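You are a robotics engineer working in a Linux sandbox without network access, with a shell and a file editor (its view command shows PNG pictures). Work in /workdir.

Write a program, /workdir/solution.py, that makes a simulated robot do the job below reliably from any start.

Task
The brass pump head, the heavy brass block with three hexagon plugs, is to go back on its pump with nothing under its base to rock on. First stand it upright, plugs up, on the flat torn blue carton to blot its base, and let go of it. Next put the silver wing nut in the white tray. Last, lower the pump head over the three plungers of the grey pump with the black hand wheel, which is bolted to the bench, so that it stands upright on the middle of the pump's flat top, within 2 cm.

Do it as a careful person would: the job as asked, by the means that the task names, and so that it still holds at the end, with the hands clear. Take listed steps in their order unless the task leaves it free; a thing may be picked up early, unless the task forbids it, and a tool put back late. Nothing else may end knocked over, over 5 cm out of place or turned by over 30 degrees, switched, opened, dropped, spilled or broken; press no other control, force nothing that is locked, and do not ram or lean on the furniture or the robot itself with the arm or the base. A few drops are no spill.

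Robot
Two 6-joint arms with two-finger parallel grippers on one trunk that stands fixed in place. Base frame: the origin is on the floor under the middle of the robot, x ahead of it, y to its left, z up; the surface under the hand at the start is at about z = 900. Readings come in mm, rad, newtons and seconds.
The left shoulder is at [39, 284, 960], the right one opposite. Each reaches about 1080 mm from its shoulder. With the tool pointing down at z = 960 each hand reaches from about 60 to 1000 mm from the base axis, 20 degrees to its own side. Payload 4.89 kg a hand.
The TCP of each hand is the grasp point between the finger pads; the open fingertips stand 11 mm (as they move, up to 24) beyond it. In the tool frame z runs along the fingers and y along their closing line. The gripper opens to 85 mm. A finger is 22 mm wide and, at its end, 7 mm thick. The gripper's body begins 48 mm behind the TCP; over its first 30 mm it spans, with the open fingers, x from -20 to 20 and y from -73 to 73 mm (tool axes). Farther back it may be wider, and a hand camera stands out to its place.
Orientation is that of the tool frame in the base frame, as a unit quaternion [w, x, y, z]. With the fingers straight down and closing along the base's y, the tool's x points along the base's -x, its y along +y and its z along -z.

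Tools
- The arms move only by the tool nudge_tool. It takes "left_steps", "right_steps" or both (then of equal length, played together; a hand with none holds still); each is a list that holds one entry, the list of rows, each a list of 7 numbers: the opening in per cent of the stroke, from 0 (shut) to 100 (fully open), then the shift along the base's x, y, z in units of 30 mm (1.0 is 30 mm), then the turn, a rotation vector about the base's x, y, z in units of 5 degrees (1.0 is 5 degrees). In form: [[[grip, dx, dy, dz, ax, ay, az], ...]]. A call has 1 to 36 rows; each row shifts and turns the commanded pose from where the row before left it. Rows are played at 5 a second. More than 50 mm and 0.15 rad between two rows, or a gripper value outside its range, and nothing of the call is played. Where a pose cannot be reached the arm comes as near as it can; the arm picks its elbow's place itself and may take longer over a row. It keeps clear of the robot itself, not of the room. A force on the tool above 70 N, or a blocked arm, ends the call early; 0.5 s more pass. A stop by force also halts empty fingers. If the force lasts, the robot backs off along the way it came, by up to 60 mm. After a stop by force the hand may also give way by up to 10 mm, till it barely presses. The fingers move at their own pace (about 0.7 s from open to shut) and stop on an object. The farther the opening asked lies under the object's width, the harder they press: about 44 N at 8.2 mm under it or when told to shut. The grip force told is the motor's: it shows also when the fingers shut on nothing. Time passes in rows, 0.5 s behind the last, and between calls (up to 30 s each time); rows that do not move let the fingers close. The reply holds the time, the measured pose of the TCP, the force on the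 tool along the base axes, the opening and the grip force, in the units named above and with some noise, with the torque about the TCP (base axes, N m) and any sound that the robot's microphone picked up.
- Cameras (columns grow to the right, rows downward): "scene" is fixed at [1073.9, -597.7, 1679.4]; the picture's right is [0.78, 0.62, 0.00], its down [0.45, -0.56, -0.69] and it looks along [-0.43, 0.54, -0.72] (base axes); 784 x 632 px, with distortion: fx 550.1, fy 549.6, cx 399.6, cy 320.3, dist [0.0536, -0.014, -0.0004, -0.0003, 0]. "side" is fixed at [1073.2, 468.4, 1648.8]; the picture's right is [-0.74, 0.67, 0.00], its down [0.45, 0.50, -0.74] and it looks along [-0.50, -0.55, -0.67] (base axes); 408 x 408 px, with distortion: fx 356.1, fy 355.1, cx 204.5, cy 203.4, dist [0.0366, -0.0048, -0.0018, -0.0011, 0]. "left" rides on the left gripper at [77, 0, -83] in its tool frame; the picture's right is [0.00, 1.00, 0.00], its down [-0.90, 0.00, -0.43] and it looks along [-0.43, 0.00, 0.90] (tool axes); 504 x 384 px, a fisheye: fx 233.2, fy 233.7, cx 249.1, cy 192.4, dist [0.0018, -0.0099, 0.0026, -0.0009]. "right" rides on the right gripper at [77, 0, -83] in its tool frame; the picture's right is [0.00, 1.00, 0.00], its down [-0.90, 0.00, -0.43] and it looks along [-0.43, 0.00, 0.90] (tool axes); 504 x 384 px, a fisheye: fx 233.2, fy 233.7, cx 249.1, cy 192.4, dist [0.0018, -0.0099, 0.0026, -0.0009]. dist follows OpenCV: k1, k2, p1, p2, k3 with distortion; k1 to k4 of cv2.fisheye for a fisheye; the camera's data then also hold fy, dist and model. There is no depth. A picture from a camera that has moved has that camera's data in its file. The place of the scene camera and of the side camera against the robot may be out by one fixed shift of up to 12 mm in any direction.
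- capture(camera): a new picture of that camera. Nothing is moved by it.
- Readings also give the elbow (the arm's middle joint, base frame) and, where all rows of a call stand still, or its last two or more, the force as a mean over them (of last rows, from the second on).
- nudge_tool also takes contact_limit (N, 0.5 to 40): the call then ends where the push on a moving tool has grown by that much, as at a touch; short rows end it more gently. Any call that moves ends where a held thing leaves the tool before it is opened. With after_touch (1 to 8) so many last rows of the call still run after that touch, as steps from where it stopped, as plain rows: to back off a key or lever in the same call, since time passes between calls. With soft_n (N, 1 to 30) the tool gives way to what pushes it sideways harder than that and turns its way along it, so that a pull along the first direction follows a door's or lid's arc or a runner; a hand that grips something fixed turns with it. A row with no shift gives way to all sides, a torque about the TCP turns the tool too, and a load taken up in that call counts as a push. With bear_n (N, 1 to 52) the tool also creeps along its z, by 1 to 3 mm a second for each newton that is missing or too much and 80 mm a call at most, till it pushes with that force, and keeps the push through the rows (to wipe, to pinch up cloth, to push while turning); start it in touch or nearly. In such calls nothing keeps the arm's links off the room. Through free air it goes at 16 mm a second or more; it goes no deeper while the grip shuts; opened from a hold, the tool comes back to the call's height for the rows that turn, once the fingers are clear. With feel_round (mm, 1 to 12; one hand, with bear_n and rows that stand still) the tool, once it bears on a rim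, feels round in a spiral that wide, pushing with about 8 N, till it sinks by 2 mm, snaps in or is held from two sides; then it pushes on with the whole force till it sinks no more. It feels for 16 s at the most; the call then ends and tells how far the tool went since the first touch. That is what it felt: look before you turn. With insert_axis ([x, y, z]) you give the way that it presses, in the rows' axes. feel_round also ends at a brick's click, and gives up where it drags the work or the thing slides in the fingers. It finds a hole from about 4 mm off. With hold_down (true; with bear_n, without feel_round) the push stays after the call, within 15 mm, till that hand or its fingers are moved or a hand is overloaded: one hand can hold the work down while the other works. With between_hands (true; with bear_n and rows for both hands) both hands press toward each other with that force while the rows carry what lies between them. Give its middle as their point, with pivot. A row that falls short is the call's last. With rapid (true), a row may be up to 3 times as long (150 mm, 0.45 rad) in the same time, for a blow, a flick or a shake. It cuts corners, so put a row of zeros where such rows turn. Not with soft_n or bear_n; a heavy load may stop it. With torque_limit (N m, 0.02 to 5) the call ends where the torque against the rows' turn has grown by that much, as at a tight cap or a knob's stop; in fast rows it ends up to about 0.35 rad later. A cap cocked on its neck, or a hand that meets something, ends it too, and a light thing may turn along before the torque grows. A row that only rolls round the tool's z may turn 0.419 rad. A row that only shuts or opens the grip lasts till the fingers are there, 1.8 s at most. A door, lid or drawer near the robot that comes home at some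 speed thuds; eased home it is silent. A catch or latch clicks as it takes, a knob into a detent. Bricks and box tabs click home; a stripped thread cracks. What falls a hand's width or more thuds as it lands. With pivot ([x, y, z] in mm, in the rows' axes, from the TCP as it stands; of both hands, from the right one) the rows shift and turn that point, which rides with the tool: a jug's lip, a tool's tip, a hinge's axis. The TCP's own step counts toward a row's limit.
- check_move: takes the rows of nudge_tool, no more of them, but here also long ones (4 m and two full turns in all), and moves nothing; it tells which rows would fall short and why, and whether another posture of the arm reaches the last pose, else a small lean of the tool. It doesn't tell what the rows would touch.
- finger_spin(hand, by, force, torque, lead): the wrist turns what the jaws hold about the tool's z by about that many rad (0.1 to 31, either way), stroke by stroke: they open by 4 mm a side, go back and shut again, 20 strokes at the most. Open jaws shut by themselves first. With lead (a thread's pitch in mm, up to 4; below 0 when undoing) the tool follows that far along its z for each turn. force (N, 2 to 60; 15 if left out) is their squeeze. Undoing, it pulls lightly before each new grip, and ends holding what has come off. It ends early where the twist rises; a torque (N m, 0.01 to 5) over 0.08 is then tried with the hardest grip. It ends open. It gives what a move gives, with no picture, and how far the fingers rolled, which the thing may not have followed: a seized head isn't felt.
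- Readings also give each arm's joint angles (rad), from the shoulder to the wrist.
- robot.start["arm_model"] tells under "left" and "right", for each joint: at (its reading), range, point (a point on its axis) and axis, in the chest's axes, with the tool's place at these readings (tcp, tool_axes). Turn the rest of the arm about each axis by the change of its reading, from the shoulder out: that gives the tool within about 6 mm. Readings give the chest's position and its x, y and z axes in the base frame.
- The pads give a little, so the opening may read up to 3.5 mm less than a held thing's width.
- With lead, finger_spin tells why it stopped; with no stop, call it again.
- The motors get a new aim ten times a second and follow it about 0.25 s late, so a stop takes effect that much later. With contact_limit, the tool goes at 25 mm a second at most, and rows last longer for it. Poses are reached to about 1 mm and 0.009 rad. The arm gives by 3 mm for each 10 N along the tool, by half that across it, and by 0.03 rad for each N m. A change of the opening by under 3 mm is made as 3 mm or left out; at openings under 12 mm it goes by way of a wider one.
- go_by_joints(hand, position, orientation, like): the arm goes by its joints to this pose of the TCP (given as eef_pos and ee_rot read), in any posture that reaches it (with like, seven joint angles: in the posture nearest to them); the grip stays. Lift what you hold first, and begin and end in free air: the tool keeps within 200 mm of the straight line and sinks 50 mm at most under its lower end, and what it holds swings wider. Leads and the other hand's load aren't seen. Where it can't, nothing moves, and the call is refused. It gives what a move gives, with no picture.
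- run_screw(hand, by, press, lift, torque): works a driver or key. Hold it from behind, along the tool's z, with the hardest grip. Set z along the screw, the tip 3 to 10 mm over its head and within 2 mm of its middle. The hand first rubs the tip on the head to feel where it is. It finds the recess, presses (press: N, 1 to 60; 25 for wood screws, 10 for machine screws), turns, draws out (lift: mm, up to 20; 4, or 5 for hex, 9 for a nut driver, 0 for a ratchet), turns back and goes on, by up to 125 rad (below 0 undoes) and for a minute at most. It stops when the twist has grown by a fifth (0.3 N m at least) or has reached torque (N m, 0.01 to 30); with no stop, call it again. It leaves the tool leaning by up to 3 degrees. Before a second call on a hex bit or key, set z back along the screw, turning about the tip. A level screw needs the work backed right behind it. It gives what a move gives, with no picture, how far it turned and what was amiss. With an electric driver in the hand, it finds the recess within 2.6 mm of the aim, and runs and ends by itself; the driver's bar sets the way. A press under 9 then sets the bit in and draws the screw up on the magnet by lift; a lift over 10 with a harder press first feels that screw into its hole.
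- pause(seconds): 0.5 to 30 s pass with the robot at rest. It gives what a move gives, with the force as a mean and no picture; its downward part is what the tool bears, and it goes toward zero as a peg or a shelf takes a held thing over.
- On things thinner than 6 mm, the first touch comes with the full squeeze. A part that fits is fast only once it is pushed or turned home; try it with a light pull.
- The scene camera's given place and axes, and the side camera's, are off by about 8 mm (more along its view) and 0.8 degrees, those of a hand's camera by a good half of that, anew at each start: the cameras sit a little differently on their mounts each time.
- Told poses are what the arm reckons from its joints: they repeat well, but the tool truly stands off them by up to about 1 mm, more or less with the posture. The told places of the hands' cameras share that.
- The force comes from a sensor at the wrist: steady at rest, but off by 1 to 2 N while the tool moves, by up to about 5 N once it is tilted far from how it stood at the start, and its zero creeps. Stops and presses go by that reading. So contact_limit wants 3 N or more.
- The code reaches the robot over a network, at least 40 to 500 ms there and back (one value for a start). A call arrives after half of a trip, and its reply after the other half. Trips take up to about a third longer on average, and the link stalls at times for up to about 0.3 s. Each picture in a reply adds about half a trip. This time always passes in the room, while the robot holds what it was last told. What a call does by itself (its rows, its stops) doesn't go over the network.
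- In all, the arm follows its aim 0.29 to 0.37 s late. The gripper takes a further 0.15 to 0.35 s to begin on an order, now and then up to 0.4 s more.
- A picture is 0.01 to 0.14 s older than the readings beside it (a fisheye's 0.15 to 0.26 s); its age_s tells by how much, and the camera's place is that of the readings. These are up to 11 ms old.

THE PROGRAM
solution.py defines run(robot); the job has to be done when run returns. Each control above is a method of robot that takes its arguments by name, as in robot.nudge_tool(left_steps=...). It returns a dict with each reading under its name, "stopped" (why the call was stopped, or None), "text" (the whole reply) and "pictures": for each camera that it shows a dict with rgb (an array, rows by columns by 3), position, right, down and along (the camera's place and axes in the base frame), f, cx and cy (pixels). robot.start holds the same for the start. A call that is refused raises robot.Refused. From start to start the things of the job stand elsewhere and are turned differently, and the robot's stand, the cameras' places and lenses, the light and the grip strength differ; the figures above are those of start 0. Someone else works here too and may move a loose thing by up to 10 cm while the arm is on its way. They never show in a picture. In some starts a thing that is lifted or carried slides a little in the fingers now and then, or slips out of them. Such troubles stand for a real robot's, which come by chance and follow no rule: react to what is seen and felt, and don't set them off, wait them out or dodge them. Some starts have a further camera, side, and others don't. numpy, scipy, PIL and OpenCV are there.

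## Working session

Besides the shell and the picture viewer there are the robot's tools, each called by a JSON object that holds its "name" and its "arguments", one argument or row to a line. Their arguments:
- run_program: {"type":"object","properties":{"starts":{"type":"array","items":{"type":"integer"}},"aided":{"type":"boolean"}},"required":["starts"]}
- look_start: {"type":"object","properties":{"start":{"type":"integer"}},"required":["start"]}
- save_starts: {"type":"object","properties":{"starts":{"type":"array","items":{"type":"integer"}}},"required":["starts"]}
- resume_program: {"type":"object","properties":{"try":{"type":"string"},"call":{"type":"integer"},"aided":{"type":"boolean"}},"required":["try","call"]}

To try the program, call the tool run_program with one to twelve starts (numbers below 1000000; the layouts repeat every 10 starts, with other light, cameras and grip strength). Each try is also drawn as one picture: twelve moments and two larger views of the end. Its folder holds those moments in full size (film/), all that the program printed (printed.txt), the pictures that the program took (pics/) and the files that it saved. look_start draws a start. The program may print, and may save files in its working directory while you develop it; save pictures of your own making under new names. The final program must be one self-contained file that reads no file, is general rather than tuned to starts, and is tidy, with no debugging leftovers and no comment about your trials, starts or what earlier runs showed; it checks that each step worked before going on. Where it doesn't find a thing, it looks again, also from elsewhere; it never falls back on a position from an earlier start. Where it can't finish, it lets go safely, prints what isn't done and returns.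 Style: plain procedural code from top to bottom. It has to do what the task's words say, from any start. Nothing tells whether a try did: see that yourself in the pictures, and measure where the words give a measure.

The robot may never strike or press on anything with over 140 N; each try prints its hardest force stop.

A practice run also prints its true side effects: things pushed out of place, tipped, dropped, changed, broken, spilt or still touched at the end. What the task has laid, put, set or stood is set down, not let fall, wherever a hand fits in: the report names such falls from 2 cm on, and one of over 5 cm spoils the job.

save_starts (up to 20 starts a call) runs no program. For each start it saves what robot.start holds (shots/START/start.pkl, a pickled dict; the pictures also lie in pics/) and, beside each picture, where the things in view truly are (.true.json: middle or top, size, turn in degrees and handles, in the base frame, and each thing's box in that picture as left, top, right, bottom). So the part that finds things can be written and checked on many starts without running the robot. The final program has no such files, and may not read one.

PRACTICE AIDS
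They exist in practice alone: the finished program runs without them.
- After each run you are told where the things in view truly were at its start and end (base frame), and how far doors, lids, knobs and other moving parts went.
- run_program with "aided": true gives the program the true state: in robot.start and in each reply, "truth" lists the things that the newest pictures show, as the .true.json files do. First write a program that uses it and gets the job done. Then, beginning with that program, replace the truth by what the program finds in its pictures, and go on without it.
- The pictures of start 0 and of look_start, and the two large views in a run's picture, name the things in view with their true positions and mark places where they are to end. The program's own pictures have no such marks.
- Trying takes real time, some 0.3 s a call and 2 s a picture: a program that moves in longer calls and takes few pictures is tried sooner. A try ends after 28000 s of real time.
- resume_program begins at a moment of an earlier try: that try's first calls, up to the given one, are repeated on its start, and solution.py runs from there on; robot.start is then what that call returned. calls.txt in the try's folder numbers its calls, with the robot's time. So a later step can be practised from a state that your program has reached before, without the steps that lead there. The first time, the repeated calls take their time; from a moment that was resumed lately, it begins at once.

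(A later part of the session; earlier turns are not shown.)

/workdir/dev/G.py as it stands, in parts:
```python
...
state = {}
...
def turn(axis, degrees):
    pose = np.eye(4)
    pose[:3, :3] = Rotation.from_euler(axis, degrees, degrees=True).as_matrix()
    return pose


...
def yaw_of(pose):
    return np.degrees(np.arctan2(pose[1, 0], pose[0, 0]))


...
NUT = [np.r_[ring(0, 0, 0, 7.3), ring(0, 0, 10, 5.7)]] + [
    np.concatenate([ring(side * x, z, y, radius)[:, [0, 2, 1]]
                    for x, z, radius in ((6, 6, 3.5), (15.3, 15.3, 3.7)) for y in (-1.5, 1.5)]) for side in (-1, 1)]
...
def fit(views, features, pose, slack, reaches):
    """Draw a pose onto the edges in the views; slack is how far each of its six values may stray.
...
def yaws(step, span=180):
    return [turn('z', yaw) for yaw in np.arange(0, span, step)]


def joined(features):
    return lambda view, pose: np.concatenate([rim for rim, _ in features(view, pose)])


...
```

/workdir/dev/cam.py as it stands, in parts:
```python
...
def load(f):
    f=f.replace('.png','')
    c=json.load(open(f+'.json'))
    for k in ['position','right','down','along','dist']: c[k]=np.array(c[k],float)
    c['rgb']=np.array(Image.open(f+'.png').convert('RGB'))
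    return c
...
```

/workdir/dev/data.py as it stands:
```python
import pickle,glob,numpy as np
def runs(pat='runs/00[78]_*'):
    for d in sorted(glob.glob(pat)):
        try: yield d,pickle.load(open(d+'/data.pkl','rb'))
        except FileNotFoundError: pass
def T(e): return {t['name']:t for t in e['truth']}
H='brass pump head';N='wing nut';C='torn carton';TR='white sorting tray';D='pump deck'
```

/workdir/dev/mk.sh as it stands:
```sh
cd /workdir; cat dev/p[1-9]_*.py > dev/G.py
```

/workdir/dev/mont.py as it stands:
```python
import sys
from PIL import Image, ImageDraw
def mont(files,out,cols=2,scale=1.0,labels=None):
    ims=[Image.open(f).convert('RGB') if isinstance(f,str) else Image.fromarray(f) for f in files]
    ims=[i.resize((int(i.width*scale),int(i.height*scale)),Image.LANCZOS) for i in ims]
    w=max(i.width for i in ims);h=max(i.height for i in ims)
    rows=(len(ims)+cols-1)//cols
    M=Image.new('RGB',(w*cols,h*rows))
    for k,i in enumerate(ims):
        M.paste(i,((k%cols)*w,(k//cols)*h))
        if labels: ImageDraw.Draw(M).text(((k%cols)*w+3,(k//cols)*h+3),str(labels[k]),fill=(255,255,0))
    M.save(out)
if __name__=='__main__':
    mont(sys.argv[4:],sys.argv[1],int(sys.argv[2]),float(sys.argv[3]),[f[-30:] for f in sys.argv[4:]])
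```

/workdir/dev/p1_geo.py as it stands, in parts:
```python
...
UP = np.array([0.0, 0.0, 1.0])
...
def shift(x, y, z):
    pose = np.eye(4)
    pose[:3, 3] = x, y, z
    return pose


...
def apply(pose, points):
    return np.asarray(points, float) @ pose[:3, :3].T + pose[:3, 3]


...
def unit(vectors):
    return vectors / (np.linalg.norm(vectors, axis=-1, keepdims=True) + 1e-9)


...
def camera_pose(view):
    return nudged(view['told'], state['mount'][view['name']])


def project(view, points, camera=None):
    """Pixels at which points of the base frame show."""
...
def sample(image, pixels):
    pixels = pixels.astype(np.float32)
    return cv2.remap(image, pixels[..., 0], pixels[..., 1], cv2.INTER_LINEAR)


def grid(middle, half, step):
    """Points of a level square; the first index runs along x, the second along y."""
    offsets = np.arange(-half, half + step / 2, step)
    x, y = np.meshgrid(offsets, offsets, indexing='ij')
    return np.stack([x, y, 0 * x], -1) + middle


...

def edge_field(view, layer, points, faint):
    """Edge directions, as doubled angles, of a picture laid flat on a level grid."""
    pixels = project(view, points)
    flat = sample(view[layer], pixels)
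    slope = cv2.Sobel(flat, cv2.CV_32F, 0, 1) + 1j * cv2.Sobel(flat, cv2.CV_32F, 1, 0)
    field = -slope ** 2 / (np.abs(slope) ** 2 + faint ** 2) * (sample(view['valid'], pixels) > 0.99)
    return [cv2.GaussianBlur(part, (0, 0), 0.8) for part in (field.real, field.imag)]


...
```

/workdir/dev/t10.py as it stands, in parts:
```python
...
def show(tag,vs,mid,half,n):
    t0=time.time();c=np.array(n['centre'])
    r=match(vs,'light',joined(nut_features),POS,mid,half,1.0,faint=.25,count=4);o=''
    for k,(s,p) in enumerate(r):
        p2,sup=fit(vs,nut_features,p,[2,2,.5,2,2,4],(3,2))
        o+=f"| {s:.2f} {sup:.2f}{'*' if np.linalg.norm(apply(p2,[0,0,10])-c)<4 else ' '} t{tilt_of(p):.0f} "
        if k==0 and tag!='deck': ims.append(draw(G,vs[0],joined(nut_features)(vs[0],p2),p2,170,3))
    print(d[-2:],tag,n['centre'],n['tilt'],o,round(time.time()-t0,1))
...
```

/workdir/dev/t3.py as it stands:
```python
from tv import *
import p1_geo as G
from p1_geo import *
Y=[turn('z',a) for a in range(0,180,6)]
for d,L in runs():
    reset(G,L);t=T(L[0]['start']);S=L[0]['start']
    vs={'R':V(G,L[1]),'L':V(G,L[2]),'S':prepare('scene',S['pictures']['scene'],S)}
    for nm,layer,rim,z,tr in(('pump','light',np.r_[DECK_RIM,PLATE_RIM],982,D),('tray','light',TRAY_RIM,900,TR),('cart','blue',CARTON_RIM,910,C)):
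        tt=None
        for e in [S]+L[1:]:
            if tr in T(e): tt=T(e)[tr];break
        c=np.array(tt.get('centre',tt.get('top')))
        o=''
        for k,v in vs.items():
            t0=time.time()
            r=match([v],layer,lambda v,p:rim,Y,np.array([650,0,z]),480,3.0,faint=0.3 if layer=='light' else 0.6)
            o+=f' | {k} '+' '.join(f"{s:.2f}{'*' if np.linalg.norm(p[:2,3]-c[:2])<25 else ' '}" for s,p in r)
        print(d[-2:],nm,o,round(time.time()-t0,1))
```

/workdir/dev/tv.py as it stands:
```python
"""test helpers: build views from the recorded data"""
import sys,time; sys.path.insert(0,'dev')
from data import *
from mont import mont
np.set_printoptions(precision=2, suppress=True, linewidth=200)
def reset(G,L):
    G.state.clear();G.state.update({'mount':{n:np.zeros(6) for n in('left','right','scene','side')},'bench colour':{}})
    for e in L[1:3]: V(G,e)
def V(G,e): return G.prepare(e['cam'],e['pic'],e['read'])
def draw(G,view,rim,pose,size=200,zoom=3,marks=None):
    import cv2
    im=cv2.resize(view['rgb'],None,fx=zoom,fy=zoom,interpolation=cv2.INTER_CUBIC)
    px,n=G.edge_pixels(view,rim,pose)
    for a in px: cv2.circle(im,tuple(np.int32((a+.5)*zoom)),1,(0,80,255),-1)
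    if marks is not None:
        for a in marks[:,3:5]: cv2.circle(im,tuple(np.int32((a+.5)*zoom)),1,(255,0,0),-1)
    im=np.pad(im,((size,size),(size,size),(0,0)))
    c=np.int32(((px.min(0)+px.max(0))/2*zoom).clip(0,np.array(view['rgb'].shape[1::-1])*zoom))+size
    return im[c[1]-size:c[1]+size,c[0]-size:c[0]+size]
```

View /workdir/view/a.png

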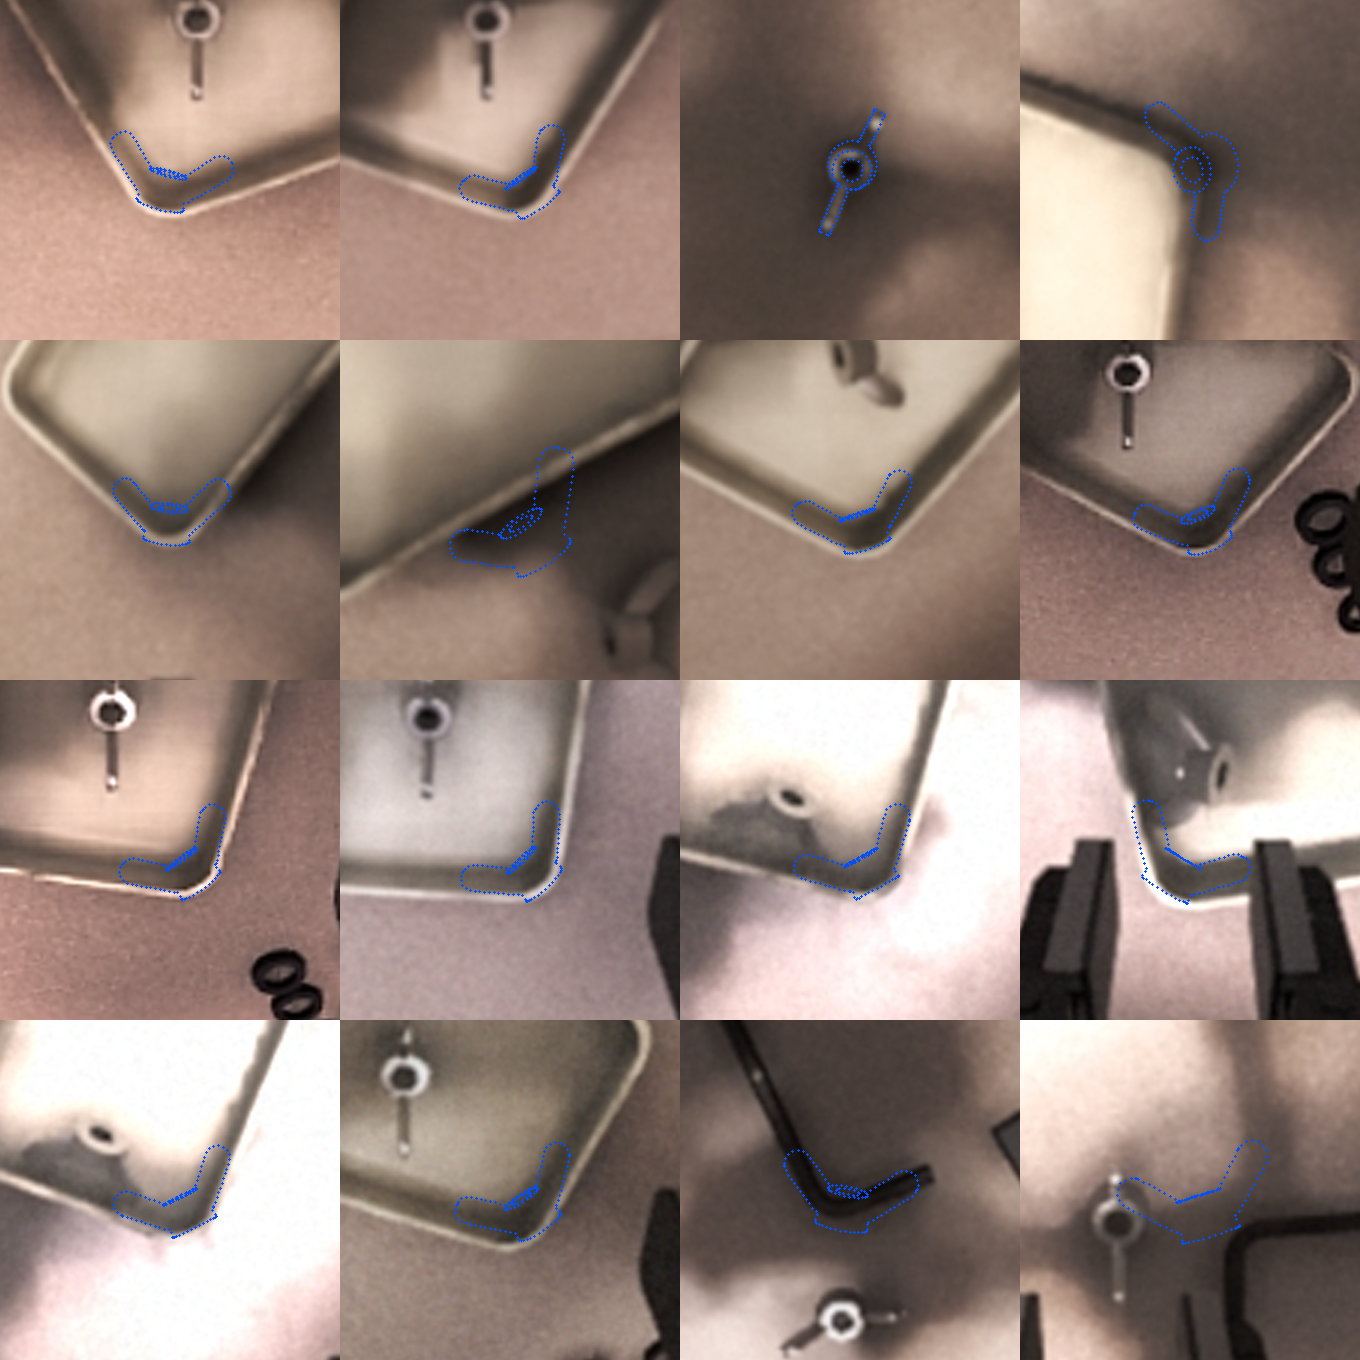

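```bash
cd /workdir; python3 - <<'E'
s=open('/workdir/dev/p1_geo.py').read()
a=s.index("def edge_field(")
s=s[:a]+'''def edge_field(view, layer, points):
    """Thin edges, as doubled angles, of a picture laid flat on a level grid."""
    pixels = project(view, points)
    flat = sample(view[layer], pixels)
    across, down = cv2.Sobel(flat, cv2.CV_32F, 1, 0), cv2.Sobel(flat, cv2.CV_32F, 0, 1)
    thin = cv2.Canny(np.int16(500 * across), np.int16(500 * down), 50, 50, L2gradient=True) > 0
    slope = (down + 1j * across) * thin * (sample(view['valid'], pixels) > 0.99)
    return ndimage.gaussian_filter(-2.5 * slope ** 2 / (np.abs(slope) ** 2 + 0.06), 0.9)


def match(views, layer, shape, poses, middle, half, step, count=3):
    """The best places, as (score, pose), for a shape slid over a level square in the given poses."""
    places = grid(middle, half, step)
    size, margin = len(places), int(np.abs(shape(views[0], shift(*middle))[:, :3]).max() * 1.5 / step) + 6
    points = grid(middle, half + margin * step, step)
    fields, scores = {}, np.zeros((len(poses), size, size), np.float32)
    for (score, pose), (number, view) in itertools.product(zip(scores, poses), enumerate(views)):
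        rim = shape(view, shift(*middle) @ pose)
        at, along = apply(pose, rim[:, :3]), rim[:, 3:] @ pose[:3, :3].T
        sight = at + middle - camera_pose(view)[:3, 3]
        heights = np.round(at[:, 2] / (3 * step)) * 3 * step
        at -= sight * ((at[:, 2] - heights) / sight[:, 2])[:, None]
        along = unit(along - sight * (along[:, 2] / sight[:, 2])[:, None])
        weights = np.complex64((along[:, 0] - 1j * along[:, 1]) ** 2 / len(rim) / len(views))
        cells = np.int32(np.round(at[:, :2] / step)).clip(-margin, margin) + margin
        for (i, j), height, weight in zip(cells, heights, weights):
            if (number, height) not in fields:
                fields[number, height] = edge_field(view, layer, points + height * UP)
            score += (fields[number, height][i:i + size, j:j + size] * weight).real
    best = scores.max(0)
    peaks = sorted(map(tuple, np.argwhere(best == ndimage.maximum_filter(best, 11))), key=lambda cell: -best[cell])
    return [(best[i, j], shift(*places[i, j]) @ poses[scores[:, i, j].argmax()]) for i, j in peaks[:count]]
'''
open('/workdir/dev/p1_geo.py','w').write(s)
E
sh dev/mk.sh; sed -i 's/,faint=.25,count=4/,count=5/' dev/t10.py; python3 dev/t10.py;  sed -i 's/import p1_geo as G/import G/; s/from p1_geo/from G/; s/np.r_\[DECK_RIM,PLATE_RIM\]/np.r_[DECK_EDGES[:90],edges([PLATE[0][20:]],8)]/; s/,faint=.*0.6)/)/' dev/t3.py; python3 dev/t3.py
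```

```text
21 deck [699.0, 107.0, 992.0] 0 | 0.34 0.75* t0 | 0.30 0.45  t0 | 0.24 0.28  t114 | 0.24 0.39  t0 | 0.23 0.33  t114  1.2
21 nut_after [469.0, -294.0, 914.0] 0 | 0.42 0.58  t114 | 0.41 0.61  t114 | 0.40 0.46  t114 | 0.39 0.59  t114 | 0.38 0.76* t0  0.4
26 deck [749.0, 157.0, 992.0] 0 | 0.35 0.78* t0 | 0.26 0.41  t0 | 0.26 0.41  t0 | 0.26 0.37  t0 | 0.23 0.36  t0  1.9
26 nut_after [541.0, -285.0, 914.0] 0 | 0.49 0.64  t114 | 0.39 0.54  t114 | 0.37 0.54  t114 | 0.36 0.57  t114 | 0.34 0.55  t114  0.6
22 deck [749.0, 157.0, 992.0] 0 | 0.36 0.80* t0 | 0.30 0.36  t0 | 0.25 0.40  t0 | 0.23 0.41  t114 | 0.22 0.40  t114  1.5
22 nutlost [538.0, 44.0, 910.0] 0 | 0.49 0.73* t0 | 0.29 0.44  t114 | 0.27 0.66  t114 | 0.25 0.44  t114 | 0.24 0.34  t114  0.7
22 nut_hover [485.0, 92.0, 910.0] 0 | 0.31 0.52  t0 | 0.25 0.47  t114 | 0.25 0.35  t0 | 0.24 0.38  t114 | 0.24 0.31  t114  0.6
22 nutlost [502.0, -3.0, 905.0] 114 | 0.40 0.61  t114 | 0.34 0.48  t114 | 0.33 0.55  t114 | 0.32 0.51  t114 | 0.32 0.50  t114  0.9
22 nut_hover [502.0, -3.0, 905.0] 114 | 0.34 0.41  t114 | 0.32 0.55  t114 | 0.31 0.51  t114 | 0.29 0.35  t114 | 0.29 0.41  t114  0.6
22 nut_after [420.0, -17.0, 909.0] 114 | 0.42 0.52  t114 | 0.40 0.55  t114 | 0.39 0.47  t114 | 0.39 0.51  t114 | 0.39 0.57  t114  0.6
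23 deck [749.0, 157.0, 992.0] 0 | 0.39 0.83* t0 | 0.29 0.49  t0 | 0.25 0.48  t0 | 0.25 0.36  t114 | 0.24 0.48  t0  1.7
23 nut_after [542.0, -224.0, 914.0] 0 | 0.47 0.81* t0 | 0.42 0.66  t114 | 0.39 0.56  t114 | 0.39 0.51  t114 | 0.39 0.50  t114  0.5
24 deck [749.0, 57.0, 992.0] 0 | 0.34 0.82* t0 | 0.29 0.38  t0 | 0.26 0.45  t0 | 0.24 0.38  t114 | 0.24 0.51  t114  1.7
24 nut_after [518.0, -272.0, 914.0] 0 | 0.48 0.78* t0 | 0.47 0.67  t114 | 0.40 0.58  t114 | 0.39 0.53  t114 | 0.39 0.57  t0  0.6
25 deck [699.0, 57.0, 992.0] 0 | 0.37 0.79* t0 | 0.29 0.40  t0 | 0.26 0.38  t0 | 0.25 0.40  t0 | 0.23 0.28  t0  1.6
25 nut_after [424.0, -339.0, 914.0] 0 | 0.51 0.69  t114 | 0.47 0.66  t114 | 0.37 0.53  t0 | 0.35 0.58  t0 | 0.33 0.55  t0  0.6
27 deck [686.0, 163.0, 992.0] 0 | 0.34 0.63* t0 | 0.27 0.45  t114 | 0.24 0.41  t114 | 0.24 0.33  t0 | 0.23 0.45  t114  1.8
27 nutlost [375.0, -88.0, 909.0] 114 | 0.46 0.65  t114 | 0.41 0.60  t114 | 0.36 0.49  t114 | 0.33 0.62  t114 | 0.32 0.67  t114  0.8
27 nut_hover [375.0, -88.0, 909.0] 114 | 0.42 0.57  t114 | 0.40 0.49  t114 | 0.35 0.62  t114 | 0.33 0.41  t114 | 0.31 0.54  t114  0.5
27 nutlost [375.0, -96.0, 909.0] 114 | 0.43 0.71  t114 | 0.40 0.72  t114 | 0.39 0.55  t114 | 0.37 0.49  t114 | 0.35 0.53  t114  0.9
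28 deck [749.0, 107.0, 992.0] 0 | 0.31 0.75* t0 | 0.27 0.49  t0 | 0.26 0.32  t0 | 0.26 0.37  t0 | 0.23 0.54  t114  1.8
28 nut_after [516.0, -187.0, 914.0] 0 | 0.47 0.78* t0 | 0.44 0.67  t114 | 0.42 0.74  t114 | 0.40 0.64  t114 | 0.36 0.65  t114  0.5
29 deck [799.0, 57.0, 992.0] 0 | 0.32 0.68* t0 | 0.27 0.43  t0 | 0.24 0.50  t114 | 0.24 0.39  t114 | 0.24 0.36  t114  1.4
29 nutlost [749.0, -50.0, 910.0] 0 | 0.52 0.79* t0 | 0.49 0.65  t0 | 0.46 0.55  t114 | 0.45 0.59  t114 | 0.41 0.49  t114  0.5
29 nut_hover [749.0, -50.0, 910.0] 0 | 0.54 0.65* t0 | 0.44 0.53  t114 | 0.38 0.55  t114 | 0.32 0.53  t114 | 0.32 0.52  t114  0.3
29 nut_after [593.0, -365.0, 914.0] 0 | 0.51 0.66* t0 | 0.37 0.55  t114 | 0.35 0.57  t114 | 0.34 0.43  t114 | 0.34 0.53  t114  0.3
30 deck [799.0, 107.0, 992.0] 0 | 0.38 0.76* t0 | 0.31 0.42  t0 | 0.26 0.48  t114 | 0.25 0.48  t114 | 0.25 0.43  t114  1.5
30 nut_after [423.0, -48.0, 914.0] 0 | 0.46 0.64  t114 | 0.41 0.82* t0 | 0.40 0.54  t114 | 0.38 0.64  t114 | 0.35 0.53  t114  0.4
31 deck [699.0, 107.0, 992.0] 0 | 0.42 0.84* t0 | 0.27 0.41  t0 | 0.26 0.39  t0 | 0.25 0.37  t114 | 0.22 0.51  t114  1.8
31 nut_after [470.0, -295.0, 914.0] 0 | 0.47 0.73* t0 | 0.41 0.56  t114 | 0.41 0.69  t114 | 0.40 0.52  t114 | 0.40 0.52  t114  0.7
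32 deck [749.0, 157.0, 992.0] 0 | 0.41 0.85* t0 | 0.28 0.40  t0 | 0.26 0.40  t0 | 0.23 0.41  t0 | 0.23 0.34  t114  2.0
32 nut_after [419.0, -20.0, 914.0] 0 | 0.51 0.82* t0 | 0.46 0.68  t114 | 0.43 0.61  t114 | 0.42 0.64  t114 | 0.41 0.49  t114  0.6
21 pump  | R 0.59* 0.44  0.40  | L 0.70* 0.38  0.37  | S 0.78* 0.48  0.48  1.3
21 tray  | R 0.89* 0.67  0.56  | L 0.87  0.83* 0.58  | S 1.03* 0.93  0.88  0.5
21 cart  | R 0.60* 0.35  0.35  | L 0.48* 0.33  0.32  | S 1.05* 0.38  0.37  0.9
26 pump  | R 0.70* 0.47  0.36  | L 0.65* 0.47  0.39  | S 0.68* 0.41  0.39  1.5
26 tray  | R 0.74* 0.56  0.55  | L 0.75  0.65* 0.45  | S 0.91  0.85* 0.66  0.8
26 cart  | R 0.24* 0.23  0.23  | L 0.38  0.30  0.25  | S 0.76* 0.30  0.30  0.9
22 pump  | R 0.58* 0.36  0.34  | L 0.64* 0.42  0.34  | S 0.47* 0.37  0.35  1.5
22 tray  | R 0.86* 0.56  0.51  | L 0.85* 0.75  0.50  | S 0.87* 0.72  0.64  0.8
22 cart  | R 0.44* 0.28  0.27  | L 0.34  0.31* 0.25  | S 0.77  0.32  0.32  0.8
23 pump  | R 0.69* 0.42  0.37  | L 0.56* 0.42  0.37  | S 0.71* 0.41  0.39  1.3
23 tray  | R 0.79  0.62* 0.53  | L 0.79  0.74* 0.58  | S 0.93  0.91* 0.75  0.8
23 cart  | R 0.73* 0.36  0.34  | L 0.56* 0.37  0.36  | S 0.90* 0.38  0.36* 0.7
24 pump  | R 0.66* 0.35  0.31  | L 0.58* 0.39  0.38  | S 0.80* 0.41  0.40  1.2
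24 tray  | R 0.71* 0.61  0.60  | L 0.78* 0.73  0.70  | S 1.09  0.90* 0.75  0.6
24 cart  | R 0.54* 0.36  0.34  | L 0.55* 0.33  0.30  | S 0.58* 0.44  0.36* 0.7
25 pump  | R 0.66* 0.42  0.35  | L 0.72* 0.43  0.35  | S 0.89  0.40  0.40  1.4
25 tray  | R 0.82* 0.64  0.61  | L 0.79  0.54  0.52  | S 0.91  0.77  0.71  0.8
25 cart  | R 0.63* 0.32  0.31  | L 0.41* 0.29  0.27  | S 0.58  0.39  0.29  0.9
27 pump  | R 0.64* 0.43  0.42  | L 0.82* 0.39  0.35  | S 0.77* 0.53* 0.41  1.4
27 tray  | R 0.83* 0.61  0.59  | L 0.77* 0.72  0.55  | S 0.88  0.86* 0.64  0.8
27 cart  | R 0.13  0.11* 0.10  | L 0.25  0.24  0.24  | S 0.68* 0.44  0.28  0.9
28 pump  | R 0.50* 0.31  0.30  | L 0.68* 0.56  0.39  | S 0.64* 0.40  0.36  1.5
28 tray  | R 0.60* 0.54  0.45  | L 0.76  0.70* 0.55  | S 0.93  0.88* 0.75  0.8
28 cart  | R 0.42* 0.31  0.29  | L 0.44* 0.34  0.29  | S 0.70* 0.32  0.31  0.7
29 pump  | R 0.47* 0.42  0.37  | L 0.47* 0.41  0.38  | S 0.92* 0.42  0.40  1.5
29 tray  | R 0.86* 0.61  0.60  | L 0.67  0.62* 0.61  | S 0.81* 0.69  0.68  0.8
29 cart  | R 0.65* 0.34  0.34  | L 0.46* 0.32  0.32* | S 0.64  0.35  0.35  0.8
30 pump  | R 0.58* 0.45  0.40  | L 0.51* 0.44  0.43  | S 0.61* 0.47  0.43  1.5
30 tray  | R 0.81* 0.59  0.56  | L 0.74* 0.70  0.65  | S 0.80* 0.66  0.65  0.8
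30 cart  | R 0.42* 0.30  0.27  | L 0.35* 0.32* 0.26  | S 0.48  0.30  0.30  0.7
31 pump  | R 0.71* 0.44  0.42  | L 0.82* 0.56* 0.42  | S 0.76* 0.50  0.48  1.5
31 tray  | R 0.82* 0.55  0.55  | L 0.78  0.74* 0.61  | S 1.08* 0.81  0.78  0.8
31 cart  | R 0.54* 0.36  0.35  | L 0.55* 0.35  0.34  | S 0.84* 0.37  0.34  0.8
32 pump  | R 0.65* 0.41  0.37  | L 0.64* 0.51  0.40  | S 0.60* 0.43  0.39  1.5
32 tray  | R 0.88* 0.54  0.54  | L 0.83* 0.68  0.67  | S 0.94  0.87* 0.64  0.6
32 cart  | R 0.45* 0.28  0.27  | L 0.38* 0.27  0.26  | S 0.54* 0.39  0.38  0.7
```

```bash
cd /workdir; cat > dev/t11.py <<'E'
from tv import *
import G,pickle
from G import *
MO=pickle.load(open('dev/lmount.pkl','rb'));ims=[]
ly=turn('x',114);ly=shift(0,0,-apply(ly,np.concatenate(NUT))[:,2].min())@shift(0,9.1,0)@ly
POS=[y@ly for y in yaws(10,360)]
for d,L in runs():
    if d not in MO: continue
    reset(G,L);state['mount']['left'],deck=MO[d]
    for e in L[1:]:
        if e['tag'] in('nutlost','nut_after','nut_hover') and e['cam']=='left' and N in T(e) and T(e)[N]['tilt']>90:
            n=T(e)[N];v=V(G,e);s,p=match([v],'light',joined(nut_features),POS,np.r_[n['centre'][:2],n['foot_top_z'][0]],3,1.0)[0]
            p2,sup=fit([v],nut_features,p,[2,2,.5,2,2,4],(3,2));print(n,s,sup,yaw_of(p2))
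            ims.append(draw(G,v,joined(nut_features)(v,p2),p2,170,4));ims.append(draw(G,v,joined(nut_features)(v,p2)[:1],p2,170,4))
mont(ims[:16],'view/a.png',4)
E
python3 dev/t11.py
```

```text
{'name': 'wing nut', 'centre': [502.0, -3.0, 905.0], 'size': [38.0, 12.0, 19.0], 'yaw': 157.0, 'tilt': 114, 'foot_top_z': [896.0, 915.0]} 0.3695847 0.6779661016949152 157.06329037757519
{'name': 'wing nut', 'centre': [502.0, -3.0, 905.0], 'size': [38.0, 12.0, 19.0], 'yaw': 157.0, 'tilt': 114, 'foot_top_z': [896.0, 915.0]} 0.33500198 0.6240369799691833 160.44491532451815
{'name': 'wing nut', 'centre': [420.0, -17.0, 909.0], 'size': [38.0, 12.0, 19.0], 'yaw': 129.0, 'tilt': 114, 'foot_top_z': [900.0, 919.0]} 0.43311393 0.6661442006269592 129.38704541932117
{'name': 'wing nut', 'centre': [375.0, -88.0, 909.0], 'size': [38.0, 12.0, 19.0], 'yaw': 7.0, 'tilt': 114, 'foot_top_z': [900.0, 919.0]} 0.22117287 0.4468412942989214 1.6770466661547814
{'name': 'wing nut', 'centre': [375.0, -88.0, 909.0], 'size': [38.0, 12.0, 19.0], 'yaw': 7.0, 'tilt': 114, 'foot_top_z': [900.0, 919.0]} 0.26976737 0.54858934169279 9.936417724861267
{'name': 'wing nut', 'centre': [375.0, -96.0, 909.0], 'size': [38.0, 12.0, 19.0], 'yaw': 8.0, 'tilt': 114, 'foot_top_z': [900.0, 919.0]} 0.29900807 0.5827505827505828 1.874258564807087
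```

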